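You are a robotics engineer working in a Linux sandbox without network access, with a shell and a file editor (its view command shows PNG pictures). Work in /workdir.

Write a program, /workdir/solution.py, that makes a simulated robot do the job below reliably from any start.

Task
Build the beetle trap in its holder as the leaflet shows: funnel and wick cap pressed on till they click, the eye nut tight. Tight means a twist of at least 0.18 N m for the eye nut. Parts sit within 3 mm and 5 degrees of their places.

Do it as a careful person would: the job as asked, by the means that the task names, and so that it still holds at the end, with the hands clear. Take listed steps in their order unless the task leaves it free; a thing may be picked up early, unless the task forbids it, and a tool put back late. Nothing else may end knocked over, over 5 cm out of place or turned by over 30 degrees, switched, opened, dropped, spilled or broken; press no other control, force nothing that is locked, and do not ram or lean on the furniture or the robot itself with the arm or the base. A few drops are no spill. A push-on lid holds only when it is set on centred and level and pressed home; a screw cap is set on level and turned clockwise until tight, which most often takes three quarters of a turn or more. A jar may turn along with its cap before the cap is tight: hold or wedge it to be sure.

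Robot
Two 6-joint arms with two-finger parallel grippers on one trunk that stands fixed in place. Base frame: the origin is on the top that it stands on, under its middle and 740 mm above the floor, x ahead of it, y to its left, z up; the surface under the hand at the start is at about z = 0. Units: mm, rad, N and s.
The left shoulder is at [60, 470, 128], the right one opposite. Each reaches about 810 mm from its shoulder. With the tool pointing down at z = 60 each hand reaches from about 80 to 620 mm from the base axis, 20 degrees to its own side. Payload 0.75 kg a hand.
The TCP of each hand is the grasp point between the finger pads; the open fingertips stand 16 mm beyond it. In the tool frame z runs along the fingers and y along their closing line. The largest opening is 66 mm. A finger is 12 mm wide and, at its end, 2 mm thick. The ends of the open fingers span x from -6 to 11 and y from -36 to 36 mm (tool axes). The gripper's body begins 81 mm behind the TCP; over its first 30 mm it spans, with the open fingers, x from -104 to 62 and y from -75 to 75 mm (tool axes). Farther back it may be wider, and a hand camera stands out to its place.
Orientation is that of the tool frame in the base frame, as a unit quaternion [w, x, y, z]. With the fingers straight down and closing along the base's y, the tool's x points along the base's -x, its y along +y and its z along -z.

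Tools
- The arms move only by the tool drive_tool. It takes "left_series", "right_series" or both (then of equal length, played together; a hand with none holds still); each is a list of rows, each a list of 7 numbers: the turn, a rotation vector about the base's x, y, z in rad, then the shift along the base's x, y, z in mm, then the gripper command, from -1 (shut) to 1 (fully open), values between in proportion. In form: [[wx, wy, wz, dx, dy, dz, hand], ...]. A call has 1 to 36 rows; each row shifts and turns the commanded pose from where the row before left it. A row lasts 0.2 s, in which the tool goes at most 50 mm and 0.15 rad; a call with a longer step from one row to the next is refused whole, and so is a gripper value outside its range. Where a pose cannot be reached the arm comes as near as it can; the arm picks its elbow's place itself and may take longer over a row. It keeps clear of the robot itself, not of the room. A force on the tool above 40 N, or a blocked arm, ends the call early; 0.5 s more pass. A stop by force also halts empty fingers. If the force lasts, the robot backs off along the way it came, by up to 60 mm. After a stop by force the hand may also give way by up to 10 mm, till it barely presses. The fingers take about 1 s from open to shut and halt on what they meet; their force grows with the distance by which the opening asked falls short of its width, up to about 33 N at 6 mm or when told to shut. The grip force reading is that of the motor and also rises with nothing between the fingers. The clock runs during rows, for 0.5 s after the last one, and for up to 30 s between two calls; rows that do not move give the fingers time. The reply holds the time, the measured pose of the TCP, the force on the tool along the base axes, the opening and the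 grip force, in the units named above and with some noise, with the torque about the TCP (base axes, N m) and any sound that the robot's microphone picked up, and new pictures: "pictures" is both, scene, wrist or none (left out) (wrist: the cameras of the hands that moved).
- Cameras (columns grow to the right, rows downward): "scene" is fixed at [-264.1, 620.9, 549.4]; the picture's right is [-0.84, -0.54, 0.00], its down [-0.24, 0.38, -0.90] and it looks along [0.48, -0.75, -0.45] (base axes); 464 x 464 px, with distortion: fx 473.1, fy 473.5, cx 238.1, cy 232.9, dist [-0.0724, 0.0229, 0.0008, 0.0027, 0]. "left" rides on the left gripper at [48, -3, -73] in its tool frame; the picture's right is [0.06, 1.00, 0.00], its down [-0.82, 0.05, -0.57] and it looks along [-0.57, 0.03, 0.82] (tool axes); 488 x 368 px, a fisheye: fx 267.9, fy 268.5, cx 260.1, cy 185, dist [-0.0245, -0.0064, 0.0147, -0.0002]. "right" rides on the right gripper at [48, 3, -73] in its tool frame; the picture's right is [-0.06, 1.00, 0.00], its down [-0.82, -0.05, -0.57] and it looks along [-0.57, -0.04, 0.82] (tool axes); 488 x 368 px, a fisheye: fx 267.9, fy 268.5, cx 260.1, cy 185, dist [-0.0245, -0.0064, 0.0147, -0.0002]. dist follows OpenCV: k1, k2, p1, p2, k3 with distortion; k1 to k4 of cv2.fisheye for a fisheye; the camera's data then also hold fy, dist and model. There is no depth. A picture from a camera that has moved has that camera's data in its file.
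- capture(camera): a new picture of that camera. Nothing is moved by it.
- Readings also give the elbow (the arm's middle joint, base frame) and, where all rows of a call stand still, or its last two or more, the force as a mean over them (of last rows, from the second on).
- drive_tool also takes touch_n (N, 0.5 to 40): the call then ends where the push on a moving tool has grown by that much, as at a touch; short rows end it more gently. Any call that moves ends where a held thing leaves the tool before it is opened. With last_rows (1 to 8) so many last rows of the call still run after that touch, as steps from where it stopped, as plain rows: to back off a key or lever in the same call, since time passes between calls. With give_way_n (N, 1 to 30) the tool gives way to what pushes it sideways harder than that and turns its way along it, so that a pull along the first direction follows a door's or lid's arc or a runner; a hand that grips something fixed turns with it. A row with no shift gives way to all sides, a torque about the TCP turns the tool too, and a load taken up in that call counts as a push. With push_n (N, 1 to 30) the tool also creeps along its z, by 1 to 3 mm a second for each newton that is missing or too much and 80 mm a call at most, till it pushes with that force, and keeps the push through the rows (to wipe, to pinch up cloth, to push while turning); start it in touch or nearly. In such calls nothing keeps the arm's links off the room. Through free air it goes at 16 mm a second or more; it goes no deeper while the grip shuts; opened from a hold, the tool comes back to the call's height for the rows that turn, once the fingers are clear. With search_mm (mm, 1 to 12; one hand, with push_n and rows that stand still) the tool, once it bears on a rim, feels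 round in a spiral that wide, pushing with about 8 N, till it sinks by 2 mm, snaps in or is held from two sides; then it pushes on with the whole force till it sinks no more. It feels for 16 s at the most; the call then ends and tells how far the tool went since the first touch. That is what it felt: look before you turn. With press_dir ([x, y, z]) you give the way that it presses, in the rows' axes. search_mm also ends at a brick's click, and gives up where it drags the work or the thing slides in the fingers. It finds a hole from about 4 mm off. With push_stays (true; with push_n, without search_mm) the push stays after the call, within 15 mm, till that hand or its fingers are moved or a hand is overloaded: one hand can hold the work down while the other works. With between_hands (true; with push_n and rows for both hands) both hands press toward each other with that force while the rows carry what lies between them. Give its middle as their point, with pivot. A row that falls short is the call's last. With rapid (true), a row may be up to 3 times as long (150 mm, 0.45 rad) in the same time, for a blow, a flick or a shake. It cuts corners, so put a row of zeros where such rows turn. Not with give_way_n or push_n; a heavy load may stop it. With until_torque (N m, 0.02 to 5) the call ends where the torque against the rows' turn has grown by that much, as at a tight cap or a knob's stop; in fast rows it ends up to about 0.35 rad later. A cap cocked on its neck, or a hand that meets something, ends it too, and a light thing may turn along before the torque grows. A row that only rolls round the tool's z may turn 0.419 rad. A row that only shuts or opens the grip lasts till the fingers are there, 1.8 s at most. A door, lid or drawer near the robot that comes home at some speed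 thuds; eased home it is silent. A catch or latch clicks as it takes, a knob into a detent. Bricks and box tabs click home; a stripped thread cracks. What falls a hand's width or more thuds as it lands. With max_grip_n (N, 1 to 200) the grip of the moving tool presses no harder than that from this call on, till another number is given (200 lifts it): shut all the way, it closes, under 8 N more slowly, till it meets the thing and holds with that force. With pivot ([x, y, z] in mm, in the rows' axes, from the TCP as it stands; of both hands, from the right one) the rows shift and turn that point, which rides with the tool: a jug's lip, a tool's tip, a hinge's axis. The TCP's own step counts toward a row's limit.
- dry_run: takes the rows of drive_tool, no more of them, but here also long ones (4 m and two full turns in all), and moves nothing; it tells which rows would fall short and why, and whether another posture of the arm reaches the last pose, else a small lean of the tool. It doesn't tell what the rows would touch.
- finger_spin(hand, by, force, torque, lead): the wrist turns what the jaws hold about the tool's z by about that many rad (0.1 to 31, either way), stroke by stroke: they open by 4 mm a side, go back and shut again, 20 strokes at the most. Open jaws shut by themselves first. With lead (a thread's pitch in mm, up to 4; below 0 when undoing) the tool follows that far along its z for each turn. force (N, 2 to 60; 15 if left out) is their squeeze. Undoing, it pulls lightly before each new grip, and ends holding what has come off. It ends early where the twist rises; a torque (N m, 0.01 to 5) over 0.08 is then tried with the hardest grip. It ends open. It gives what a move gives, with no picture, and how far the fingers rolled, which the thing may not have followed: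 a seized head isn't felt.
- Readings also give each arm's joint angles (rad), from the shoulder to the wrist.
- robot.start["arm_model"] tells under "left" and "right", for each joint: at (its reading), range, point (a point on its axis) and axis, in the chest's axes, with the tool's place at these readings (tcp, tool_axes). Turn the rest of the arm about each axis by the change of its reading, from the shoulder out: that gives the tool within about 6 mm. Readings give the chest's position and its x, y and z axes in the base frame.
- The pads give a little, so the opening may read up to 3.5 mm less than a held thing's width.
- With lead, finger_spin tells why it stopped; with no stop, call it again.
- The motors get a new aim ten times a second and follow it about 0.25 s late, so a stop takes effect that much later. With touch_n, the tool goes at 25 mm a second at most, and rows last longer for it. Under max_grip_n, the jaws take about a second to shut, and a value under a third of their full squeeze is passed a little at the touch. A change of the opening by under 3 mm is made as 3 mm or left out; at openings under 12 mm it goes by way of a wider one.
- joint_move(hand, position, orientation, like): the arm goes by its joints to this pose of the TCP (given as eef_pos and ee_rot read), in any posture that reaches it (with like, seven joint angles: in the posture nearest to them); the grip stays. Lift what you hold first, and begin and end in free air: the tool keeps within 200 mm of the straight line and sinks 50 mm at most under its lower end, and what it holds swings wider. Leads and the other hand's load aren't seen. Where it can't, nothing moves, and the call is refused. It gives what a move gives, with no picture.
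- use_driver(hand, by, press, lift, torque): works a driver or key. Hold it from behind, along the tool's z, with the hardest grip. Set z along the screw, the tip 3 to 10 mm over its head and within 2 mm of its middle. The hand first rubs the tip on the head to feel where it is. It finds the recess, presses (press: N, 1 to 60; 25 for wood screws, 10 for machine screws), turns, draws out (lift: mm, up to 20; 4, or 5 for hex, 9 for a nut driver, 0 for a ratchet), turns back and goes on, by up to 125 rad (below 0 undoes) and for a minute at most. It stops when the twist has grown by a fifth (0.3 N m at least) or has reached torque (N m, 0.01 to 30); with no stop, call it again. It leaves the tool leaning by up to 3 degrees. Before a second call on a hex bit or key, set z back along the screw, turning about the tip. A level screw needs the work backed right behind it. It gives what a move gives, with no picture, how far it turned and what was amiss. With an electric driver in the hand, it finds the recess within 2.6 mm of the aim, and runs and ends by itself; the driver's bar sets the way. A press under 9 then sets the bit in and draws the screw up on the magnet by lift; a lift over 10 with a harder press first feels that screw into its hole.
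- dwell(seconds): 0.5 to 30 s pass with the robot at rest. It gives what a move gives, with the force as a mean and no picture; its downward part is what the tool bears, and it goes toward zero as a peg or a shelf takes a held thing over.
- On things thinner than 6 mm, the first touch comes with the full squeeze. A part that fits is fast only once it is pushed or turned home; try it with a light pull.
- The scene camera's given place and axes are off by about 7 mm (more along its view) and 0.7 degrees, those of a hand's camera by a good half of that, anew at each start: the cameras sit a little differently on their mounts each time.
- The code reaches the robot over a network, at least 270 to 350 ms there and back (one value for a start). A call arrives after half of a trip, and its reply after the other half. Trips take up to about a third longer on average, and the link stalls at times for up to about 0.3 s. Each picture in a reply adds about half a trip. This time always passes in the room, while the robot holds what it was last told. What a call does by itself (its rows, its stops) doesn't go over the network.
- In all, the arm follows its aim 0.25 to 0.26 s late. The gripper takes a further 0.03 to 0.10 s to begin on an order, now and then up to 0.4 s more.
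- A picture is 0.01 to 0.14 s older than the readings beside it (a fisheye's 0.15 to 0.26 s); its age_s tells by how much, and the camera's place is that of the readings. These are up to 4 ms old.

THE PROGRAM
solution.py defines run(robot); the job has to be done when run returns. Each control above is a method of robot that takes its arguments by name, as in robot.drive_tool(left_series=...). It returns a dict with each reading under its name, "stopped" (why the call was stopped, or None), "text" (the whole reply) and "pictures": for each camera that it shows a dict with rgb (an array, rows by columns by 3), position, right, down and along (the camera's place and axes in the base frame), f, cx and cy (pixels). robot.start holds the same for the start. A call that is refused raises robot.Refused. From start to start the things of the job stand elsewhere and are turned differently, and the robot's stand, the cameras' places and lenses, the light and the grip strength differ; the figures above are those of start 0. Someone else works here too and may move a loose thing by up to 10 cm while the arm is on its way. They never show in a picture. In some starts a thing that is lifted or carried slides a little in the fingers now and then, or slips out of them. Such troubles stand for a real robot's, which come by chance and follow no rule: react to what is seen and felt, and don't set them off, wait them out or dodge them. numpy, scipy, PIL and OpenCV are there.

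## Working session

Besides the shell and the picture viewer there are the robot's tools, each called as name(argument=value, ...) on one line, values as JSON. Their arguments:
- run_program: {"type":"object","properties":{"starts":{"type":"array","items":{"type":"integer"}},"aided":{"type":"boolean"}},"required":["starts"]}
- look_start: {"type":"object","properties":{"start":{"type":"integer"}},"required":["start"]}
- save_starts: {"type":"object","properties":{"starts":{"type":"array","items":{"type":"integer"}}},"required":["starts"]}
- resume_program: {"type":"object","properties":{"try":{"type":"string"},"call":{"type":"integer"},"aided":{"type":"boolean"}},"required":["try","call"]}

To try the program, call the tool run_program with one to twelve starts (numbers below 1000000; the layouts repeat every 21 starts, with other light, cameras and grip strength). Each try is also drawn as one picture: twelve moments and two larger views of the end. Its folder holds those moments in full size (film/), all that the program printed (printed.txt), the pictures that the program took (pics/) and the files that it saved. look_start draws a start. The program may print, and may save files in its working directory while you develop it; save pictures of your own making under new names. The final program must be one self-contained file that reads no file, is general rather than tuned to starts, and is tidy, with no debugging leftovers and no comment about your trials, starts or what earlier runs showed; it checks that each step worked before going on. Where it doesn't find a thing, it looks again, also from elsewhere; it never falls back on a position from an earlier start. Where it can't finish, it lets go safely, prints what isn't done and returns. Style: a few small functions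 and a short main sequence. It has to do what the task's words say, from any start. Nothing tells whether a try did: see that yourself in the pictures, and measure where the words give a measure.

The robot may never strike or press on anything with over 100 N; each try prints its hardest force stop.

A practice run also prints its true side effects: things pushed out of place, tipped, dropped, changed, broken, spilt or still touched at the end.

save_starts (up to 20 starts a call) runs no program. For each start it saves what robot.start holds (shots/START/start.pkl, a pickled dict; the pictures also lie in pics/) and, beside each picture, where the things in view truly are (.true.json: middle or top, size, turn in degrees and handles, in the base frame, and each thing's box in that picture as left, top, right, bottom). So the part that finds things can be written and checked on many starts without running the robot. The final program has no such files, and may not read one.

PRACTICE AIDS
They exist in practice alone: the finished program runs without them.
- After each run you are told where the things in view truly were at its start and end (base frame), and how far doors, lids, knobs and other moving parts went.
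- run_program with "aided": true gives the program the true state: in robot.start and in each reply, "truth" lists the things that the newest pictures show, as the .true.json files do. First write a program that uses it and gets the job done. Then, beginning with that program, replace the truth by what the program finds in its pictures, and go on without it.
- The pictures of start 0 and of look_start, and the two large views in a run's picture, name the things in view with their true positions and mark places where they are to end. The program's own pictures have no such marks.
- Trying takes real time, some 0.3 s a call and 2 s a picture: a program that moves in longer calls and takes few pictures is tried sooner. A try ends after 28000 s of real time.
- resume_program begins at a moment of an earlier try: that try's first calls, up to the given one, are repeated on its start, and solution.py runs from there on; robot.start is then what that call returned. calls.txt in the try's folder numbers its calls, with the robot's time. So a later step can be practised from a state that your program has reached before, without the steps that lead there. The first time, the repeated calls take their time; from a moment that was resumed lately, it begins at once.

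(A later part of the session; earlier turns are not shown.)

run_program(starts=[101,102,117,118,124,129,136,144,155,157], aided=true)

```text
start 101: the program ran to its end; ended at 150 s after 56 calls; force stops 0; side effects: none; picture: runs/045_start101/film.png
truly, at the start (base frame, mm): catch jar middle [131.0, -114.0, 38.0], turned -74.0 degrees; drain strainer middle [374.0, 109.0, 29.0], turned 65.0 degrees; trap fin middle [249.0, 233.0, 70.0], turned -28.0 degrees; trap fin middle [228.0, 193.0, 70.0], turned -28.0 degrees; trap fin middle [206.0, 154.0, 70.0], turned -28.0 degrees; trap fin middle [185.0, 114.0, 70.0], turned -28.0 degrees; trap roof middle [321.0, -498.0, 12.0], turned -100.0 degrees; lure vial middle [425.0, 276.0, 30.0], turned -51.0 degrees; trap funnel middle [410.0, -268.0, 77.0], turned -88.0 degrees; eye nut middle [134.0, -343.0, 8.0], turned -140.0 degrees; wick cap middle [176.0, -191.0, 10.0], turned -75.0 degrees; fin rack middle [196.0, 185.0, 22.0], turned -118.0 degrees; trap leaflet middle [651.0, -163.0, 133.0], turned -102.0 degrees
truly, at the end (base frame, mm): catch jar middle [131.0, -114.0, 38.0], turned -74.0 degrees; drain strainer middle [374.0, 109.0, 29.0], turned 65.0 degrees; trap fin middle [249.0, 233.0, 70.0], turned -28.0 degrees; trap fin middle [228.0, 193.0, 70.0], turned -28.0 degrees; trap fin middle [206.0, 154.0, 70.0], turned -28.0 degrees; trap fin middle [185.0, 114.0, 70.0], turned -28.0 degrees; trap roof middle [321.0, -498.0, 12.0], turned -100.0 degrees; lure vial middle [425.0, 276.0, 30.0], turned -51.0 degrees; trap funnel middle [410.0, -268.0, 77.0], turned -88.0 degrees; eye nut middle [134.0, -343.0, 8.0], turned -140.0 degrees; wick cap middle [176.0,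 -191.0, 10.0], turned -75.0 degrees; fin rack middle [196.0, 185.0, 22.0], turned -118.0 degrees

start 102: the program ran to its end; ended at 143 s after 56 calls; force stops 0; side effects: none; picture: runs/045_start102/film.png
truly, at the start (base frame, mm): catch jar middle [126.0, 5.0, 38.0], turned 122.0 degrees; drain strainer middle [205.0, -320.0, 29.0], turned 94.0 degrees; trap fin middle [351.0, 167.0, 70.0], turned -14.0 degrees; trap fin middle [340.0, 124.0, 70.0], turned -14.0 degrees; trap fin middle [329.0, 80.0, 70.0], turned -14.0 degrees; trap fin middle [318.0, 36.0, 70.0], turned -14.0 degrees; trap roof middle [441.0, -538.0, 12.0], turned -144.0 degrees; lure vial middle [355.0, -116.0, 30.0], turned -28.0 degrees; trap funnel middle [325.0, -361.0, 77.0], turned -100.0 degrees; eye nut middle [189.0, -390.0, 8.0], turned 140.0 degrees; wick cap middle [-1.0, -329.0, 10.0], turned -48.0 degrees; fin rack middle [311.0, 108.0, 22.0], turned -104.0 degrees
truly, at the end (base frame, mm): catch jar middle [126.0, 5.0, 38.0], turned 122.0 degrees; drain strainer middle [205.0, -320.0, 29.0], turned 94.0 degrees; trap fin middle [351.0, 167.0, 70.0], turned -14.0 degrees; trap fin middle [340.0, 124.0, 70.0], turned -14.0 degrees; trap fin middle [329.0, 80.0, 70.0], turned -14.0 degrees; trap fin middle [318.0, 36.0, 70.0], turned -14.0 degrees; trap roof middle [441.0, -538.0, 12.0], turned -144.0 degrees; lure vial middle [355.0, -116.0, 30.0], turned -28.0 degrees; trap funnel middle [325.0, -361.0, 77.0], turned -100.0 degrees; eye nut middle [189.0, -390.0, 8.0], turned 140.0 degrees; wick cap middle [-1.0, -329.0, 10.0], turned -48.0 degrees

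start 117: the program ran to its end; ended at 145 s after 56 calls; force stops 0; side effects: none; picture: runs/045_start117/film.png
truly, at the start (base frame, mm): catch jar middle [171.0, -14.0, 38.0], turned -132.0 degrees; drain strainer middle [358.0, -42.0, 29.0], turned -78.0 degrees; trap fin middle [292.0, 236.0, 70.0], turned 1.0 degrees; trap fin middle [293.0, 191.0, 70.0], turned 1.0 degrees; trap fin middle [294.0, 146.0, 70.0], turned 1.0 degrees; trap fin middle [295.0, 101.0, 70.0], turned 1.0 degrees; trap roof middle [257.0, -511.0, 12.0], turned -175.0 degrees; lure vial middle [162.0, 126.0, 30.0], turned 93.0 degrees; trap funnel middle [317.0, -256.0, 77.0], turned -29.0 degrees; eye nut middle [91.0, -50.0, 8.0], turned 2.0 degrees; wick cap middle [104.0, -354.0, 10.0], turned 86.0 degrees; trap leaflet middle [514.0, -193.0, 133.0], turned -90.0 degrees; fin rack middle [270.0, 168.0, 22.0], turned -89.0 degrees
truly, at the end (base frame, mm): catch jar middle [171.0, -14.0, 38.0], turned -132.0 degrees; drain strainer middle [358.0, -42.0, 29.0], turned -78.0 degrees; trap fin middle [292.0, 236.0, 70.0], turned 1.0 degrees; trap fin middle [293.0, 191.0, 70.0], turned 1.0 degrees; trap fin middle [294.0, 146.0, 70.0], turned 1.0 degrees; trap fin middle [295.0, 101.0, 70.0], turned 1.0 degrees; trap roof middle [257.0, -511.0, 12.0], turned -175.0 degrees; lure vial middle [162.0, 126.0, 30.0], turned 93.0 degrees; trap funnel middle [317.0, -256.0, 77.0], turned -29.0 degrees; eye nut middle [91.0, -50.0, 8.0], turned 2.0 degrees; wick cap middle [104.0, -354.0, 10.0], turned 86.0 degrees; fin rack middle [270.0, 168.0, 22.0], turned -89.0 degrees

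start 118: the program ran to its end; ended at 140 s after 56 calls; force stops 0; side effects: none; picture: runs/045_start118/film.png
truly, at the start (base frame, mm): catch jar middle [216.0, -6.0, 38.0], turned -110.0 degrees; drain strainer middle [172.0, 75.0, 29.0], turned -157.0 degrees; trap fin middle [398.0, 209.0, 70.0], turned 20.0 degrees; trap fin middle [413.0, 166.0, 70.0], turned 20.0 degrees; trap fin middle [428.0, 124.0, 70.0], turned 20.0 degrees; trap fin middle [443.0, 81.0, 70.0], turned 20.0 degrees; trap roof middle [360.0, -620.0, 12.0], turned -17.0 degrees; lure vial middle [294.0, -34.0, 30.0], turned -57.0 degrees; trap funnel middle [69.0, -239.0, 77.0], turned 126.0 degrees; eye nut middle [223.0, -489.0, 8.0], turned -5.0 degrees; wick cap middle [313.0, -397.0, 10.0], turned 97.0 degrees; trap leaflet middle [616.0, -219.0, 133.0], turned -104.0 degrees; fin rack middle [398.0, 137.0, 22.0], turned -70.0 degrees
truly, at the end (base frame, mm): catch jar middle [216.0, -6.0, 38.0], turned -110.0 degrees; drain strainer middle [172.0, 75.0, 29.0], turned -157.0 degrees; trap fin middle [398.0, 209.0, 70.0], turned 20.0 degrees; trap fin middle [413.0, 166.0, 70.0], turned 20.0 degrees; trap fin middle [428.0, 124.0, 70.0], turned 20.0 degrees; trap fin middle [443.0, 81.0, 70.0], turned 20.0 degrees; trap roof middle [360.0, -620.0, 12.0], turned -17.0 degrees; lure vial middle [294.0, -34.0, 30.0], turned -57.0 degrees; trap funnel middle [69.0, -239.0, 77.0], turned 126.0 degrees; eye nut middle [223.0, -489.0, 8.0], turned -5.0 degrees; wick cap middle [313.0, -397.0, 10.0], turned 97.0 degrees

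start 124: the program ran to its end; ended at 148 s after 56 calls; force stops 0; side effects: none; picture: runs/045_start124/film.png
truly, at the start (base frame, mm): catch jar middle [253.0, -18.0, 38.0], turned 4.0 degrees; drain strainer middle [391.0, 33.0, 29.0], turned -150.0 degrees; trap fin middle [253.0, 242.0, 70.0], turned 3.0 degrees; trap fin middle [256.0, 197.0, 70.0], turned 3.0 degrees; trap fin middle [258.0, 152.0, 70.0], turned 3.0 degrees; trap fin middle [261.0, 107.0, 70.0], turned 3.0 degrees; trap roof middle [332.0, -549.0, 12.0], turned -67.0 degrees; lure vial middle [83.0, -215.0, 30.0], turned -2.0 degrees; trap funnel middle [284.0, -268.0, 77.0], turned -179.0 degrees; eye nut middle [176.0, -273.0, 8.0], turned -57.0 degrees; wick cap middle [232.0, -392.0, 10.0], turned 7.0 degrees; fin rack middle [233.0, 174.0, 22.0], turned -87.0 degrees; trap leaflet middle [615.0, -42.0, 133.0], turned -107.0 degrees
truly, at the end (base frame, mm): catch jar middle [253.0, -18.0, 38.0], turned 4.0 degrees; drain strainer middle [391.0, 33.0, 29.0], turned -150.0 degrees; trap fin middle [253.0, 242.0, 70.0], turned 3.0 degrees; trap fin middle [256.0, 197.0, 70.0], turned 3.0 degrees; trap fin middle [258.0, 152.0, 70.0], turned 3.0 degrees; trap fin middle [261.0, 107.0, 70.0], turned 3.0 degrees; trap roof middle [332.0, -549.0, 12.0], turned -67.0 degrees; lure vial middle [83.0, -215.0, 30.0], turned -2.0 degrees; trap funnel middle [284.0, -268.0, 77.0], turned -179.0 degrees; fin rack middle [233.0, 174.0, 22.0], turned -87.0 degrees

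start 129: the program ran to its end; ended at 146 s after 56 calls; force stops 0; side effects: none; picture: runs/045_start129/film.png
truly, at the start (base frame, mm): catch jar middle [138.0, 282.0, 38.0], turned 58.0 degrees; drain strainer middle [403.0, 235.0, 29.0], turned 92.0 degrees; trap fin middle [308.0, 230.0, 70.0], turned -3.0 degrees; trap fin middle [306.0, 185.0, 70.0], turned -3.0 degrees; trap fin middle [304.0, 140.0, 70.0], turned -3.0 degrees; trap fin middle [302.0, 95.0, 70.0], turned -3.0 degrees; trap roof middle [288.0, -394.0, 12.0], turned 100.0 degrees; lure vial middle [372.0, 0.0, 30.0], turned -58.0 degrees; trap funnel middle [152.0, -46.0, 77.0], turned 151.0 degrees; eye nut middle [408.0, -201.0, 8.0], turned 133.0 degrees; wick cap middle [152.0, -349.0, 10.0], turned 2.0 degrees; fin rack middle [281.0, 163.0, 22.0], turned -93.0 degrees; trap leaflet middle [576.0, 77.0, 133.0], turned -91.0 degrees
truly, at the end (base frame, mm): catch jar middle [138.0, 282.0, 38.0], turned 58.0 degrees; drain strainer middle [403.0, 235.0, 29.0], turned 92.0 degrees; trap fin middle [308.0, 230.0, 70.0], turned -3.0 degrees; trap fin middle [306.0, 185.0, 70.0], turned -3.0 degrees; trap fin middle [304.0, 140.0, 70.0], turned -3.0 degrees; trap fin middle [302.0, 95.0, 70.0], turned -3.0 degrees; trap roof middle [288.0, -394.0, 12.0], turned 100.0 degrees; lure vial middle [372.0, 0.0, 30.0], turned -58.0 degrees; trap funnel middle [152.0, -46.0, 77.0], turned 151.0 degrees; eye nut middle [408.0, -201.0, 8.0], turned 133.0 degrees; wick cap middle [152.0, -349.0, 10.0], turned 2.0 degrees; fin rack middle [281.0, 163.0, 22.0], turned -93.0 degrees

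start 136: the program ran to its end; ended at 148 s after 56 calls; force stops 0; side effects: none; picture: runs/045_start136/film.png
truly, at the start (base frame, mm): catch jar middle [403.0, 284.0, 38.0], turned 170.0 degrees; drain strainer middle [182.0, -33.0, 29.0], turned 134.0 degrees; trap fin middle [203.0, 228.0, 70.0], turned -11.0 degrees; trap fin middle [195.0, 183.0, 70.0], turned -11.0 degrees; trap fin middle [187.0, 139.0, 70.0], turned -11.0 degrees; trap fin middle [178.0, 95.0, 70.0], turned -11.0 degrees; trap roof middle [333.0, -397.0, 12.0], turned -74.0 degrees; lure vial middle [274.0, -47.0, 38.0], turned 29.0 degrees; trap funnel middle [248.0, -158.0, 78.0], turned 165.0 degrees; eye nut middle [111.0, -331.0, 8.0], turned -114.0 degrees; wick cap middle [166.0, -185.0, 10.0], turned 132.0 degrees; fin rack middle [167.0, 166.0, 22.0], turned -101.0 degrees; trap leaflet middle [613.0, -19.0, 133.0], turned -86.0 degrees
truly, at the end (base frame, mm): catch jar middle [403.0, 284.0, 38.0], turned 170.0 degrees; drain strainer middle [182.0, -33.0, 29.0], turned 134.0 degrees; trap fin middle [203.0, 228.0, 70.0], turned -11.0 degrees; trap fin middle [195.0, 183.0, 70.0], turned -11.0 degrees; trap fin middle [187.0, 139.0, 70.0], turned -11.0 degrees; trap fin middle [178.0, 95.0, 70.0], turned -11.0 degrees; trap roof middle [333.0, -397.0, 12.0], turned -74.0 degrees; lure vial middle [274.0, -47.0, 38.0], turned 29.0 degrees; trap funnel middle [248.0, -158.0, 78.0], turned 165.0 degrees; eye nut middle [111.0, -331.0, 8.0], turned -114.0 degrees; wick cap middle [166.0, -185.0, 10.0], turned 132.0 degrees; fin rack middle [167.0, 166.0, 22.0], turned -101.0 degrees

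start 144: the program ran to its end; ended at 145 s after 56 calls; force stops 0; side effects: none; picture: runs/045_start144/film.png
truly, at the start (base frame, mm): catch jar middle [126.0, 5.0, 38.0], turned 122.0 degrees; drain strainer middle [205.0, -320.0, 29.0], turned 94.0 degrees; trap fin middle [351.0, 167.0, 70.0], turned -14.0 degrees; trap fin middle [340.0, 124.0, 70.0], turned -14.0 degrees; trap fin middle [329.0, 80.0, 70.0], turned -14.0 degrees; trap fin middle [318.0, 36.0, 70.0], turned -14.0 degrees; trap roof middle [441.0, -538.0, 12.0], turned -144.0 degrees; lure vial middle [355.0, -116.0, 30.0], turned -28.0 degrees; trap funnel middle [325.0, -361.0, 77.0], turned -100.0 degrees; eye nut middle [189.0, -390.0, 8.0], turned 140.0 degrees; wick cap middle [-1.0, -329.0, 10.0], turned -48.0 degrees; fin rack middle [311.0, 108.0, 22.0], turned -104.0 degrees
truly, at the end (base frame, mm): catch jar middle [126.0, 5.0, 38.0], turned 122.0 degrees; drain strainer middle [205.0, -320.0, 29.0], turned 94.0 degrees; trap fin middle [351.0, 167.0, 70.0], turned -14.0 degrees; trap fin middle [340.0, 124.0, 70.0], turned -14.0 degrees; trap fin middle [329.0, 80.0, 70.0], turned -14.0 degrees; trap fin middle [318.0, 36.0, 70.0], turned -14.0 degrees; trap roof middle [441.0, -538.0, 12.0], turned -144.0 degrees; lure vial middle [355.0, -116.0, 30.0], turned -28.0 degrees; trap funnel middle [325.0, -361.0, 77.0], turned -100.0 degrees; eye nut middle [189.0, -390.0, 8.0], turned 140.0 degrees; wick cap middle [-1.0, -329.0, 10.0], turned -48.0 degrees

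start 155: the program ran to its end; ended at 148 s after 56 calls; force stops 0; side effects: none; picture: runs/045_start155/film.png
truly, at the start (base frame, mm): catch jar middle [423.0, -52.0, 38.0], turned 56.0 degrees; drain strainer middle [410.0, 158.0, 29.0], turned -168.0 degrees; trap fin middle [241.0, 198.0, 70.0], turned 15.0 degrees; trap fin middle [252.0, 154.0, 70.0], turned 15.0 degrees; trap fin middle [264.0, 110.0, 70.0], turned 15.0 degrees; trap fin middle [275.0, 67.0, 70.0], turned 15.0 degrees; trap roof middle [340.0, -486.0, 12.0], turned -162.0 degrees; lure vial middle [156.0, -83.0, 30.0], turned -160.0 degrees; trap funnel middle [197.0, -283.0, 77.0], turned -76.0 degrees; eye nut middle [51.0, -299.0, 8.0], turned 80.0 degrees; wick cap middle [181.0, -400.0, 10.0], turned 101.0 degrees; fin rack middle [235.0, 126.0, 22.0], turned -75.0 degrees; trap leaflet middle [609.0, -192.0, 133.0], turned -100.0 degrees
truly, at the end (base frame, mm): catch jar middle [423.0, -52.0, 38.0], turned 56.0 degrees; drain strainer middle [410.0, 158.0, 29.0], turned -168.0 degrees; trap fin middle [241.0, 198.0, 70.0], turned 15.0 degrees; trap fin middle [252.0, 154.0, 70.0], turned 15.0 degrees; trap fin middle [264.0, 110.0, 70.0], turned 15.0 degrees; trap fin middle [275.0, 67.0, 70.0], turned 15.0 degrees; trap roof middle [340.0, -486.0, 12.0], turned -162.0 degrees; lure vial middle [156.0, -83.0, 30.0], turned -160.0 degrees; trap funnel middle [197.0, -283.0, 77.0], turned -76.0 degrees; eye nut middle [51.0, -299.0, 8.0], turned 80.0 degrees; wick cap middle [181.0, -400.0, 10.0], turned 101.0 degrees; fin rack middle [235.0, 126.0, 22.0], turned -75.0 degrees

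start 157: the program ran to its end; ended at 151 s after 56 calls; force stops 0; side effects: none; picture: runs/045_start157/film.png
truly, at the start (base frame, mm): catch jar middle [403.0, 284.0, 38.0], turned 170.0 degrees; drain strainer middle [182.0, -33.0, 29.0], turned 134.0 degrees; trap fin middle [203.0, 228.0, 70.0], turned -11.0 degrees; trap fin middle [195.0, 183.0, 70.0], turned -11.0 degrees; trap fin middle [187.0, 139.0, 70.0], turned -11.0 degrees; trap fin middle [178.0, 95.0, 70.0], turned -11.0 degrees; trap roof middle [333.0, -397.0, 12.0], turned -74.0 degrees; lure vial middle [274.0, -47.0, 38.0], turned 29.0 degrees; trap funnel middle [249.0, -158.0, 78.0], turned 165.0 degrees; eye nut middle [111.0, -331.0, 8.0], turned -114.0 degrees; wick cap middle [166.0, -185.0, 10.0], turned 132.0 degrees; fin rack middle [167.0, 166.0, 22.0], turned -101.0 degrees; trap leaflet middle [613.0, -19.0, 133.0], turned -86.0 degrees
truly, at the end (base frame, mm): catch jar middle [403.0, 284.0, 38.0], turned 170.0 degrees; drain strainer middle [182.0, -33.0, 29.0], turned 134.0 degrees; trap fin middle [203.0, 228.0, 70.0], turned -11.0 degrees; trap fin middle [195.0, 183.0, 70.0], turned -11.0 degrees; trap fin middle [187.0, 139.0, 70.0], turned -11.0 degrees; trap fin middle [178.0, 95.0, 70.0], turned -11.0 degrees; trap roof middle [333.0, -397.0, 12.0], turned -74.0 degrees; lure vial middle [274.0, -47.0, 38.0], turned 29.0 degrees; trap funnel middle [249.0, -158.0, 78.0], turned 165.0 degrees; eye nut middle [111.0, -331.0, 8.0], turned -114.0 degrees; wick cap middle [166.0, -185.0, 10.0], turned 132.0 degrees; fin rack middle [167.0, 166.0, 22.0], turned -101.0 degrees
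```

```bash
cd /workdir; for d in runs/042_*; do echo "${d##*start} $(awk '$2=="find"{n=$3;v=$4;if(n=="fin"){v=$5};printf "%s %s, ",substr(n,1,4),v} /Trouble|Error/{printf "%s",$0}' $d/dbg.txt)"; done
```

```text
runs/042_* awk: fatal: cannot open file `runs/042_*/dbg.txt' for reading: No such file or directory
```

```bash
cd /workdir && cat > dev/fs.sh <<'E'
#!/bin/bash
for d in /workdir/runs/$1_*; do echo "${d##*start} $(awk '$2=="KEEP"{exit} $2=="find"{n=$3;v=$4;if(n=="fin"){v=$5};printf "%s %s ",substr(n,1,4),substr(v,3)} /Trouble|Error/{printf "%s",$0}' $d/dbg.txt)"; done
E
chmod +x dev/fs.sh; dev/fs.sh 045; grep -l Trace runs/045_*/dbg.txt
```

```text
101 roof 60 fin 46 funn 64 hold 60 leaf 73 jar 50 stra 49 cap 56 cap 19 cap 29 nut 64 vial 58 
102 roof 72 fin 59 funn 61 hold 61 leaf 68 jar 57 stra 53 cap 68 nut 67 vial 63 
117 roof 71 fin 66 funn 60 hold 60 leaf 65 jar 62 stra 54 cap 68 nut 68 vial 54 
118 roof 71 fin 61 funn 55 hold 62 leaf 70 jar 66 stra 56 cap 71 nut 70 vial 59 
124 roof 72 fin 59 funn 66 hold 62 leaf 72 jar 61 stra 57 cap 68 nut 56 vial 52 
129 roof 63 fin 44 funn 60 hold 66 leaf 70 jar 54 stra 55 cap 70 nut 70 vial 64 
136 roof 71 fin 53 funn 50 hold 65 leaf 71 jar 65 stra 55 cap 49 cap 15 cap 15 nut 66 vial 08 vial 54 
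144 roof 71 fin 54 funn 60 hold 61 leaf 68 jar 51 stra 53 cap 69 nut 67 vial 62 
155 roof 67 fin 26 funn 61 hold 62 leaf 68 jar 50 stra 53 cap 61 nut 68 vial 54 
157 roof 65 fin 39 funn 48 hold 65 leaf 71 jar 52 stra 57 cap 50 cap 00 cap 14 nut 65 vial 11 vial 63 
```

```bash
cd /workdir && wc -l src/*.py dev/*.py dev/*.sh | tail -60 && ls runs | tail -30
```

```text
    28 dev/m5.py
    11 dev/m6.py
    26 dev/m7.py
    79 dev/meas.py
    20 dev/mkcal.py
     6 dev/mkworld.py
    15 dev/mont.py
    25 dev/p1.py
    11 dev/p2.py
    15 dev/p3.py
    12 dev/p4.py
     8 dev/p5.py
    12 dev/p6.py
    37 dev/pick_survey.py
     7 dev/r1.py
    15 dev/r10.py
    14 dev/r11.py
    11 dev/r12.py
    15 dev/r13.py
    18 dev/r2.py
    20 dev/r3.py
    21 dev/r4.py
    25 dev/r5.py
     9 dev/r6.py
     8 dev/r7.py
    14 dev/r8.py
    32 dev/r9.py
    15 dev/rect.py
     8 dev/res.py
    35 dev/s1.py
    41 dev/sfm.py
    13 dev/sh.py
     6 dev/sheet.py
    14 dev/st.py
     3 dev/sub.py
     6 dev/surv.py
     3 dev/t1.py
    32 dev/t2.py
    27 dev/t3.py
    14 dev/t4.py
     9 dev/t5.py
    14 dev/t6.py
     5 dev/t7.py
     6 dev/t8.py
    25 dev/t_sync.py
     9 dev/vm.py
    30 dev/x1.py
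    27 dev/x2.py
    21 dev/x3.py
    26 dev/x4.py
    18 dev/x5.py
    21 dev/xbase.py
    24 dev/y1.py
    19 dev/y2.py
    18 dev/y3.py
    19 dev/y4.py
     2 dev/build.sh
     2 dev/fs.sh
     3 dev/lg.sh
  3918 total
037_start26
037_start27
037_start28
037_start30
037_start31
038_start0
039_start0
040_start31
041_start29
041_start32
041_start34
041_start35
041_start36
041_start37
041_start38
041_start39
041_start40
041_start41
041_start49
041_start54
045_start101
045_start102
045_start117
045_start118
045_start124
045_start129
045_start136
045_start144
045_start155
045_start157
```

```bash
cd /workdir && cat src/00_head.py src/10_geometry.py src/20_shapes.py src/25_parts.py
```

```text
import collections
import contextlib
import functools
import itertools
import re

import cv2
import numpy as np
from numpy.linalg import inv
from scipy.spatial import cKDTree
from scipy.spatial.transform import Rotation


# ---------------------------------------------------------------- geometry
# Poses are 4 x 4 matrices, lengths mm, angles rad unless a name says degrees.

X_AXIS, Y_AXIS, Z_AXIS = np.eye(3)
DEG = np.pi / 180
RANDOM = np.random.default_rng(1)


def unit(v):
    v = np.asarray(v, float)
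    return v / (np.linalg.norm(v, axis=-1, keepdims=True) + 1e-12)


def ramp(value, none, full):
    return np.clip((value - none) / (full - none), 0, 1)


def shift(x=0., y=0., z=0.):
    T = np.eye(4)
    T[:3, 3] = x, y, z
    return T


def turn(rotvec):
    T = np.eye(4)
    T[:3, :3] = cv2.Rodrigues(np.array(rotvec, float))[0]
    return T


def about(axis, degrees):
    return turn(axis * degrees * DEG)


def frame(x, z, origin):
    """The pose whose z axis is z and whose x axis is as near to x as can be."""
    z = unit(z)
    y = unit(np.cross(z, x))
    T = shift(*origin)
    T[:3, :3] = np.array([np.cross(y, z), y, z]).T
    return T


def carry(T, points):
    return np.asarray(points, float) @ T[:3, :3].T + T[:3, 3]


def nudge(T, step):
    """T shifted by step[:3] and turned about its own origin by step[3:], both in base axes."""
    out = turn(step[3:]) @ T
    out[:3, 3] = T[:3, 3] + step[:3]
    return out


def gap(A, B):
    """The step that nudges A to B."""
    return np.r_[B[:3, 3] - A[:3, 3], Rotation.from_matrix(B[:3, :3] @ A[:3, :3].T).as_rotvec()]


def apart(A, B):
    """Distance (mm) and angle (degrees) between two poses."""
    step = gap(A, B)
    return np.linalg.norm(step[:3]), np.linalg.norm(step[3:]) / DEG


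def tilt_of(T):
    return np.arccos(np.clip(T[2, 2], -1, 1)) / DEG


class Lens:
    """A hand camera's fisheye."""

    def __init__(self, picture):
        self.f = np.array([picture["f"], picture["fy"]])
        self.c = np.array([picture["cx"], picture["cy"]])
        self.poly = np.r_[np.array(picture["dist"])[::-1], 1.]
        self.size = picture["rgb"].shape[:2]
        self.blind = cv2.morphologyEx(np.uint8(picture["rgb"].max(2) < 3), cv2.MORPH_OPEN, np.ones((3, 3), np.uint8))

    def pixels(self, points):
        r = np.hypot(points[..., 0], points[..., 1]) + 1e-9
        a = np.minimum(np.arctan2(r, points[..., 2]), 1.5)
        return points[..., :2] * (a * np.polyval(self.poly, a * a) / r)[..., None] * self.f + self.c

    def rays(self, pixels):
        m = (np.asarray(pixels, float) - self.c) / self.f
        a = d = np.linalg.norm(m, axis=-1) + 1e-9
        for _ in range(5):
            a = d / np.polyval(self.poly, a * a)
        return np.concatenate([m * (np.sin(a) / d)[..., None], np.cos(a)[..., None]], -1)



# ---------------------------------------------------------------- shapes

def lathe(profile, sides=32, at=np.eye(4)):
    """Rings of a solid of revolution about z; profile holds (radius, z), counterclockwise.

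    With four sides it is square, and the radius is half its width.
    """
    a = (np.arange(sides) + .5) * 2 * np.pi / sides
    grow = 1 / np.cos(np.pi / sides) if sides == 4 else 1 + (np.pi / sides) ** 2 / 3
    circle = np.c_[np.cos(a), np.sin(a)] * grow
    return carry(at, [np.c_[circle * r, np.full(sides, z)] for r, z in profile])


def rod(radius, z0, z1, sides=24, at=np.eye(4)):
    return lathe([(0, z0), (radius, z0), (radius, z1), (0, z1)], sides, at)


def loft(rings, at=np.eye(4)):
    """Closes a stack of counterclockwise, star-shaped rings at both ends."""
    rings = np.array(rings, float)
    return carry(at, [0 * rings[0] + rings[0].mean(0), *rings, 0 * rings[0] + rings[-1].mean(0)])


def slab(outline, z0, z1, at=np.eye(4)):
    return loft([[(x, y, z) for x, y in outline] for z in (z0, z1)], at)


def taper(*levels, at=np.eye(4)):
    """A solid through rectangles (x0, x1, y0, y1, z), from the lowest z up."""
    return loft([[(x0, y0, z), (x1, y0, z), (x1, y1, z), (x0, y1, z)] for x0, x1, y0, y1, z in levels], at)


def box(x0, x1, y0, y1, z0, z1, at=np.eye(4)):
    return taper((x0, x1, y0, y1, z0), (x0, x1, y0, y1, z1), at=at)


QUARTERS = [about(Z_AXIS, 90 * k) for k in range(4)]


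def spread(points, count):
    """So many of the points, as far from each other as may be."""
    chosen, distance = [], np.full(len(points), np.inf)
    for _ in range(count):
        chosen.append(points[distance.argmax()])
        distance = np.minimum(distance, ((points - chosen[-1]) ** 2).sum(1))
    return np.array(chosen)


class Shape:
    """Triangles, edge samples and surface samples of a union of solids."""

    def __init__(self, solids, step=3., holes=()):
        triangles, edges = [], []
        for a in solids:
            b = np.roll(a, -1, 1)
            quads = np.stack([a[:-1], b[:-1], b[1:], a[1:]], 2)
            triangles += [quads[:, :, k].reshape(-1, 3, 3) for k in ([0, 1, 2], [0, 2, 3])]
            n = unit(np.cross(b[1:] - a[:-1], a[1:] - b[:-1]))
            edges += [np.stack([a[1:-1], b[1:-1], n[:-1], n[1:]], 2).reshape(-1, 4, 3),
                      np.stack([b[:-1], b[1:], n, np.roll(n, -1, 1)], 2).reshape(-1, 4, 3)]
        t = np.concatenate(triangles)
        normal = np.cross(t[:, 1] - t[:, 0], t[:, 2] - t[:, 0])
        area = np.linalg.norm(normal, axis=1) / 2
        self.triangles, self.facing = t[area > 1e-6], unit(normal[area > 1e-6])
        self.middle = (t.min((0, 1)) + t.max((0, 1))) / 2
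        self.radius = np.linalg.norm(t - self.middle, axis=2).max()
        self._sample_edges(np.concatenate(edges), step)
        self._sample_surface(area[area > 1e-6], 1.7 * step)
        self._sample_halo(holes)

    def _sample_edges(self, e, step):
        length = np.linalg.norm(e[:, 1] - e[:, 0], axis=1)
        bend = (e[:, 2] * e[:, 3]).sum(1)
        keep = (length > 1e-3) & (bend < .9999)
        e, length, bend = e[keep], length[keep], bend[keep]
        count = np.maximum(1, np.round(length / step)).astype(int)
        k = np.repeat(np.arange(len(e)), count)
        along = np.concatenate([(np.arange(c) + .5) / c for c in count])[:, None]
        self.points = e[k, 0] + (e[k, 1] - e[k, 0]) * along
        self.tangents = unit(e[k, 1] - e[k, 0])
        self.sides = e[k, 2:]
        self.crease = bend[k] < .8
        self.share = np.minimum(1, (length / count)[k] / step)

    def _sample_surface(self, area, cell):
        rng = np.random.default_rng(0)
        k = rng.choice(len(area), int(3 * area.sum() / cell ** 2) + 100, p=area / area.sum())
        self.skin = np.einsum("nk,nkd->nd", rng.dirichlet([1, 1, 1], len(k)), self.triangles[k])
        self.skin_facing = self.facing[k]
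        cloud = np.r_[self.points[self.crease], self.skin]
        self.cloud = cloud[np.unique(np.round(cloud / cell), axis=0, return_index=True)[1]]

    def _sample_halo(self, holes):
        """Evenly spread points just within the shape, and some way outside it."""
        margin = np.clip(.15 * self.radius, 4.5, 16)
        self.core = spread(self.skin - self.skin_facing, 50)
        around = self.skin + margin * self.skin_facing
        around = around[cKDTree(self.skin).query(around)[0] > .9 * margin]
        self.halo = np.array([*spread(around, 70 - len(holes)), *holes])

    def hides(self, eye, points):
        """Which of the points this shape hides from the eye (all in the shape's axes)."""
        hidden = np.zeros(len(points), bool)
        rays, middle = points - eye, self.middle - eye
        near = np.nonzero(np.linalg.norm(np.cross(unit(rays), middle), axis=1) < self.radius)[0]
        t = self.triangles - eye
        depth = (t[:, 0] * self.facing).sum(1)
        t, facing, depth = t[depth < 0], self.facing[depth < 0], depth[depth < 0]
        rays = rays[near].astype(np.float32)
        inside = np.ones((len(rays), len(t)), bool)
        for k in range(3):
            inside &= rays @ np.cross(t[:, k], t[:, k - 1]).astype(np.float32).T > 0
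        i, j = np.nonzero(inside)
        hidden[near[i[(rays[i] * facing[j]).sum(1) - depth[j] < -.1]]] = True
        return hidden

    def outline(self, eye):
        """Indices of the edge samples that show from the eye."""
        front = np.einsum("nkd,nd->nk", self.sides, eye - self.points) > 0
        k = np.nonzero((front[:, 0] != front[:, 1]) | (self.crease & front[:, 0]))[0]
        return k[~self.hides(eye, self.points[k] + .1 * self.sides[k].sum(1))]


# ---------------------------------------------------------------- the parts, and the hand

HOLDER = Shape([lathe([(0, 0), (60, 0), (60, 8), (59.9, 8), (59.9, 36), (27.7, 36), (27.7, 8), (0, 8)], 4)]
               + [rod(3.5, 36, 36.3, 12, Q @ shift(46, 46)) for Q in QUARTERS])
JAR = Shape([lathe([(0, 0), (27, 0), (27, 75), (24, 75), (24, 3), (0, 3)], 4)], 2.5)
STRAINER = Shape([rod(22.5, 7.5, 10.3, 4), rod(4.7, 10.3, 58, 16)]
                 + [rod(2.3, 0, 7.5, 4, Q @ shift(17.7, 17.7)) for Q in QUARTERS], 2.)
FUNNEL = Shape([lathe([(19, 0), (23, 0), (23, 8.5), (28.6, 8.5), (28.6, 14.5), (19, 14.5), (19, 0)], 4),
                lathe([(20, 14.5), (67.8, 60), (67.8, 72), (62.6, 72), (62.6, 60), (17, 15.5), (20, 14.5)], 40),
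                rod(4.8, 24, 180, 4), rod(3, 180, 198, 12)]
               + [box(1.9, 10.3, 1.9, 10.3, 24, 168, Q) for Q in QUARTERS]
               + [box(62, 69, y, y + 3, 72, 78, Q) for Q in QUARTERS for y in (-5, 2)])
FIN = Shape([slab([(-33, 0), (-7, 0), (23.5, 23), (23.5, 29.5), (33, 29.5), (33, 121.5), (30.5, 124), (-33, 124)],
                  -1.5, 1.5, about(X_AXIS, 90))], 2.5)
SLOTS = (-67.5, -22.5, 22.5, 67.5)
ROOF = Shape([lathe([(0, 0), (78.7, 0), (78.7, 12), (16, 12), (16, 24), (0, 24)], 48),
              rod(5.2, 24, 24.05, 4), rod(9.5, 12, 12.05, 24, shift(30, -30))], 2.5,
             holes=rod(4, 11, 12, 16, shift(30, -30))[2])
NUT = Shape([rod(10, 0, 18.5), lathe([(12.8 + 3.1 * np.cos(a), 3.1 * np.sin(a)) for a in np.arange(14) * np.pi / 6],
                                     12, shift(z=32.5) @ about(X_AXIS, 90) @ about(Z_AXIS, 15))], 1.5)
VIAL = Shape([lathe([(0, 0), (8, 0), (8, 41), (13, 41), (13, 49.5), (5.2, 49.5), (5.2, 60), (0, 60)], 24)], 1.5)
CAP = Shape([lathe([(0, 0), (11, 0), (11, 14.6), (2.7, 14.6), (2.7, 19), (0, 19)], 24)], 1.5)
RACK = Shape([box(-94, -46, -95, 95, 0, 30), box(-46, -35, -95, 95, 0, 44), box(-35, 27, -95, 95, 0, 8),
              box(27, 46, -95, 95, 0, 37), rod(9, 30, 30.05, 16, shift(-72, -51))]
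             + [box(-35, 35, y + side - 2, y + side + 2, 8, 44) for y in SLOTS for side in (-4, 4)], 4.)
LEAFLET = Shape([taper((-96, -92, -210, 210, 0), (92, 96, -210, 210, 265))], 8.)
LEAFLET.core = np.array([(-96 + .72 * z, y, z) for y in range(-200, 201, 25) for z in (8, 20, 60)])
LEAFLET.halo = np.array([(x, y, 1) for x in (-105, -125) for y in range(-200, 201, 40)]
                        + [(-96 + .72 * z, y, z) for y in (-220, -240, 220, 240) for z in (1, 10, 20, 30)])
MAST_FOOT = Shape([rod(48, 0, 50), rod(34, 50, 120)], 6.)
MAST = Shape([rod(24, 0, 600, 12, shift(z=100) @ about(Y_AXIS, -13))], 8.)
ARM_FOOT = Shape([rod(103, 0, 20, 16), rod(68, 20, 170, 16)], 8.)

FINGER_LEVELS = [(-21, 25, 6, 23, -85), (-27, 32, 5.5, 23, -66), (-24, 30, 4.5, 22.5, -48),
                 (-19, 22, 3, 20, -35), (-1.5, 9, 0, 1.5, 15.5)]
FINGERS = [Shape([taper(*FINGER_LEVELS)]),
           Shape([taper(*[(x0, x1, -y1, -y0, z) for x0, x1, y0, y1, z in FINGER_LEVELS])])]
PALM = Shape([box(-25, 28, -75, 75, -101, -81), box(20, 66, -12, 12, -94, -74), box(-120, -20, -23, 23, -140, -96),
              box(-40, 20, -23, 23, -140, -88), box(-42, 42, -42, 42, -240, -140)], 7.)
FORE_LINK = Shape([box(-30, 270, -35, 35, -30, 30)], 12.)
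UPPER_LINK = Shape([box(-25, 25, -35, 35, 120, 330), box(25, 90, -35, 35, 270, 330)], 12.)
```

```bash
cd /workdir && cat src/30_kinematics.py src/40_arm.py
```

```text
# ---------------------------------------------------------------- the arms' geometry

UPPER_ARM, FOREARM, HAND = np.array([59.5, 0., 300.]), 300., 200.
LOWEST = np.array([-2.95, -1.7, .3, -2.95, .2, -2.95])
HIGHEST = np.array([2.95, 1.18, 3.05, 2.95, 2.13, 2.95])
FLANGE = about(Y_AXIS, 90)


def links(shoulder, q):
    """Poses of the upper arm, the forearm, the wrist and the tool."""
    upper = shift(*shoulder) @ turn([0, 0, q[0]]) @ turn([0, q[1], 0])
    fore = upper @ shift(*UPPER_ARM) @ turn([0, q[2] - np.pi / 2, 0])
    wrist = fore @ shift(FOREARM) @ turn([q[3], 0, 0]) @ turn([0, q[4], 0])
    return upper, fore, wrist, wrist @ turn([q[5], 0, 0]) @ shift(HAND) @ FLANGE


def joints_for(shoulder, tool):
    """Elbow-up joint angles for a tool pose; the arm is stretched towards it if it is too far."""
    w = tool[:3, 3] - HAND * tool[:3, 2] - shoulder
    a, d = np.linalg.norm(UPPER_ARM), np.linalg.norm(w)
    heading, rise = np.arctan2(w[1], w[0]), np.arctan2(w[2], np.hypot(w[0], w[1]))
    up = rise + np.arccos(np.clip((a * a + d * d - FOREARM ** 2) / (2 * a * d), -1, 1))
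    out = rise - np.arccos(np.clip((FOREARM ** 2 + d * d - a * a) / (2 * FOREARM * d), -1, 1))
    lean = np.arctan2(UPPER_ARM[2], UPPER_ARM[0]) - up
    M = turn([0, out, 0]) @ turn([0, 0, -heading]) @ tool @ FLANGE.T
    return np.array([heading, lean, np.pi / 2 - lean - out, np.arctan2(M[1, 0], -M[2, 0]),
                     np.arccos(np.clip(M[0, 0], -1, 1)), np.arctan2(M[0, 1], M[0, 2])])


def read_pose(reply, side):
    T = shift(*reply[side + "_eef_pos"])
    T[:3, :3] = Rotation.from_quat(np.roll(reply[side + "_ee_rot"], -1)).as_matrix()
    return T


def camera_pose(picture):
    return frame(picture["right"], picture["along"], picture["position"])


# ---------------------------------------------------------------- an arm and its camera

# Likely errors of the readings: joints, camera shift and turn, base shift and tilt, link lengths.
ERROR_SIZES = np.r_[np.array([.7, .5, .5, 2, 2, 2]) * DEG, [4.] * 3, [.25 * DEG] * 3,
                    [2.] * 3, [.3 * DEG] * 2, [1.] * 3]
FRICTION = np.array([0, .007, .007, 0, .003, 0])
FRICTION_PER_MM, SAG_PER_MM = 2e-5, 4.2e-5
STIFFNESS = np.array([130, 275, 400, 38, 80, 10]) * 1e3
OPEN = 66.


class Trouble(Exception):
    """A step did not go as it should."""


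class Lost(Trouble):
    """A part is no longer where it was thought to be."""

    def __init__(self, part, how):
        super().__init__(f"the {part.name} {how}")
        part.last_pose, part.pose = part.pose, None


class Arm:
    """Its poses are true ones, as far as `errors` accounts for the faults of the readings."""

    def __init__(self, robot, side, things):
        self.robot, self.side, self.things, self.other = robot, side, things, None
        self.shoulder = np.array([60., 470. if side == "left" else -470., 128.])
        self.errors, self.heading, self.wood = np.zeros(len(ERROR_SIZES)), np.zeros(6), np.zeros(2)
        self.fingers, self.load, self.hold, self.held_width, self.clicked = 1., None, None, 0., False
        self.note(robot.start)
        self.start_afresh()
        picture = robot.start["pictures"][side]
        self.lens = Lens(picture)
        self.mount = inv(self.read) @ camera_pose(picture)

    def note(self, reply):
        self.read, self.width = read_pose(reply, self.side), reply[self.side + "_grip_width"]
        self.stop = reply.get("stopped") or "".join(re.findall("out of reach", reply["text"]))
        self.clicked |= bool(re.search("heard:.*(snap|click)", reply["text"]))
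        if self.load:
            self.load.pose = self.pose @ self.hold

    def start_afresh(self):
        """Reckon the aim from where the arm hangs in free air."""
        self.goal, self.aim = self.joints, self.joints + self.lead(self.joints)

    def carry(self, part, hold=None):
        """From now on the part (or nothing) moves with the tool; hold is its pose in the tool's axes."""
        self.load, self.hold = part, hold
        if part:
            part.pose = self.pose @ hold

    def tool_at(self, q, errors=None):
        e = self.errors if errors is None else errors
        upper, fore, _, tool = links(np.zeros(3), q + e[:6])
        tool[:3, 3] += upper[:3, 0] * e[17] + upper[:3, 2] * e[18] + fore[:3, 0] * e[19]
        return nudge(shift(*self.shoulder), np.r_[e[12:17], 0]) @ tool

    def camera_in_tool(self, errors=None):
        return nudge(self.mount, (self.errors if errors is None else errors)[6:12])

    def joints_at(self, pose):
        """The joint readings at which the tool truly has this pose."""
        q = joints_for(self.shoulder, pose) - self.errors[:6]
        plain = links(self.shoulder, q + self.errors[:6])[3]
        return joints_for(self.shoulder, plain @ inv(self.tool_at(q)) @ pose) - self.errors[:6]

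    @property
    def joints(self):
        return joints_for(self.shoulder, self.read)

    @property
    def pose(self):
        return self.tool_at(self.joints)

    def body(self, q=None):
        q = self.joints if q is None else q
        (upper, fore, *_), tool = links(self.shoulder, q + self.errors[:6]), self.tool_at(q)
        return [Thing("upper arm", UPPER_LINK, pose=upper), Thing("forearm", FORE_LINK, pose=fore),
                Thing("palm", PALM, pose=tool), *fingers_at(tool, self.width)]

    def lead(self, q):
        """How far beyond q the soft joints have to aim, against weight and friction."""
        reach = np.hypot(*links(np.zeros(3), q)[2][:2, 3])
        lead = self.heading * FRICTION
        lead[1] += reach * (self.heading[1] * FRICTION_PER_MM - SAG_PER_MM)
        return lead

    def rows_through(self, path, moving, afresh):
        rows, extra = [], self.aim - self.goal - self.lead(self.goal)
        extra *= min(1, 40 / (1 + effort(0, extra)))
        for q in path:
            self.heading = np.clip(.96 * self.heading + moving * (q - self.goal) / .003, -1, 1)
            extra *= np.exp(-afresh * effort(self.goal, q) / 150)
            self.goal, before, self.aim = q, self.aim, q + self.lead(q) + extra
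            step = gap(links(self.shoulder, before)[3], links(self.shoulder, self.aim)[3])
            parts = int(max(np.linalg.norm(step[:3]) / 48, np.linalg.norm(step[3:]) / .145)) + 1
            rows += [np.roll(step / parts, 3)] * parts
        return rows

    def play(self, path, rest=1, moving=True, afresh=False, **options):
        """Drive through the joint angles of the path, a row for each; tells if it got to the end.

        afresh lets the corrections that earlier moves have added to the aim fade on the way.
        """
        rows = self.rows_through(path, moving, afresh) + [np.zeros(6)] * rest
        for k in range(0, len(rows), 36):
            series = [[*map(float, row), self.fingers] for row in rows[k:k + 36]]
            self.note(self.robot.drive_tool(**{self.side + "_series": series}, **options))
            if self.stop:
                self.goal = self.aim = self.joints
                break
        if self.load and self.fingers == -1 and (self.width < .6 or "left the tool" in self.stop):
            part = self.load
            self.carry(None)
            raise Lost(part, "slipped out of the hand")
        return not self.stop

    def line(self, start, end, stride=20.):
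        """Joint angles along a straight line, slower at both ends."""
        step = gap(start, end)
        count = int(1.5 * max(np.linalg.norm(step[:3]), 300 * np.linalg.norm(step[3:])) / stride) + 1
        shares = (1 - np.cos(np.linspace(0, np.pi, count + 1)[1:])) / 2
        return [self.joints_at(nudge(start, step * s)) for s in shares]

    def glide(self, pose, stride=12., **options):
        """Go straight on from where the tool was last sent, even if something has held it back."""
        return self.play(self.line(self.tool_at(self.goal), pose, stride), **options)

    def move(self, pose, stride=12., **options):
        """Go straight on through free air, making up for what the last move fell short."""
        self.goal = self.joints
        return self.glide(pose, stride, **options)

    def push(self, pose, force, point):
        """Aim beyond the pose by as much as the joints give under this force at this point."""
        q, local = self.joints_at(pose), carry(inv(pose), point)
        levers = [(carry(self.tool_at(q + d), local) - carry(self.tool_at(q), local)) * 1e4 for d in np.eye(6) * 1e-4]
        return self.play(np.linspace(self.goal, q + levers @ force / STIFFNESS, 7)[1:], rest=3)

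    def relax(self):
        """Take back what the aim lies beyond the place where the tool is held up."""
        self.play(np.linspace(self.goal, self.joints, 4)[1:], moving=False)

    def set_fingers(self, width, **options):
        self.fingers = float(np.clip(2 * width / OPEN - 1, -1, 1))
        self.play([], rest=8, **options)

    def look(self):
        return View(self, self.robot.capture(camera=self.side)["pictures"][self.side], self.other.body())


def swing(start, end, stride=30.):
    """Joint angles on the straight way between two postures."""
    count = int(max(effort(start, end) / stride, abs(end - start).max() / .11)) + 1
    return [start + (end - start) * k / count for k in range(1, count + 1)]


def effort(start, end):
    """About how far the hand travels between two postures."""
    return np.linalg.norm((end - start) * [500, 500, 400, 180, 220, 140])


def fingers_at(tool, width):
    return [Thing("finger", shape, pose=tool @ shift(y=way * width / 2)) for shape, way in zip(FINGERS, (1, -1))]


@functools.lru_cache(32)
def finger_mask(arm, width):
    mask = np.zeros(arm.lens.size, np.uint8)
    for finger in fingers_at(inv(arm.camera_in_tool()), width):
        uv = arm.lens.pixels(carry(finger.pose, finger.shape.points))
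        for low, high in itertools.pairwise(level[4] for level in FINGER_LEVELS):
            band = abs(finger.shape.points[:, 2] - (low + high) / 2) < (high - low) / 2 + .1
            cv2.fillConvexPoly(mask, cv2.convexHull(uv[band].astype(np.int32)), 1)
    return cv2.dilate(mask | arm.lens.blind, np.ones((9, 9), np.uint8)) > 0


class Viewpoint:
    """Where a hand's camera is at these joint angles, and what of its picture is free."""

    def __init__(self, arm, joints, width, hands=()):
        self.arm, self.lens, self.joints, self.hands = arm, arm.lens, joints, hands
        self.pose = self.pose_for(arm.errors)
        self.masked = finger_mask(arm, round(width))

    def pose_for(self, errors):
        return self.arm.tool_at(self.joints, errors) @ self.arm.camera_in_tool(errors)

    def pixels(self, points):
        return self.lens.pixels(carry(inv(self.pose), points))

    def shows(self, uv):
        height, width = self.masked.shape
        x, y = np.clip(uv[..., 0], 0, width - 1).astype(int), np.clip(uv[..., 1], 0, height - 1).astype(int)
        return (x > 3) & (y > 3) & (x < width - 4) & (y < height - 4) & ~self.masked[y, x]


class View(Viewpoint):
    """A picture from a hand's camera."""

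    def __init__(self, arm, picture, hands=()):
        super().__init__(arm, joints_for(arm.shoulder, camera_pose(picture) @ inv(arm.mount)), arm.width, hands)
        self.rgb = picture["rgb"]

    def smoothed(self):
        return cv2.GaussianBlur(self.rgb.astype(np.float32), (0, 0), .6)

    def light_and_chroma(self):
        log = np.log(self.smoothed() + 8)
        return log[..., 1], log[..., [0, 2]] - log[..., 1:2]

    @functools.lru_cache(8)
    def tones(self):
        return np.sqrt(self.smoothed() + 10)

    @functools.lru_cache(12)
    def likeness(self, colour):
        """How much each pixel looks like the colour, judged against the wood."""
        light, chroma = self.light_and_chroma()
        r, b = np.moveaxis(chroma - self.arm.wood, 2, 0).astype(np.float32)
        if colour == "amber":
            return ramp(-b, .1, .28) * ramp(r + b, .2, .05)
        if colour == "pale":
            lit = ramp(light - np.median(light[~self.masked][::7]), -1.2, -.8)
            glare = ramp(-r, .1, .16) * ramp(b, .25, .17)
            return ramp(b - r, .13, .27) * ramp(r, .1, 0) * lit * (1 - glare)
        red = ramp(r + 1.5 * b, .42, .62) * ramp(r, .1, .3)
        return red if colour == "red" else ramp(r + b, .08, .2) * ramp(r, .08, .18) * (1 - red)
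```

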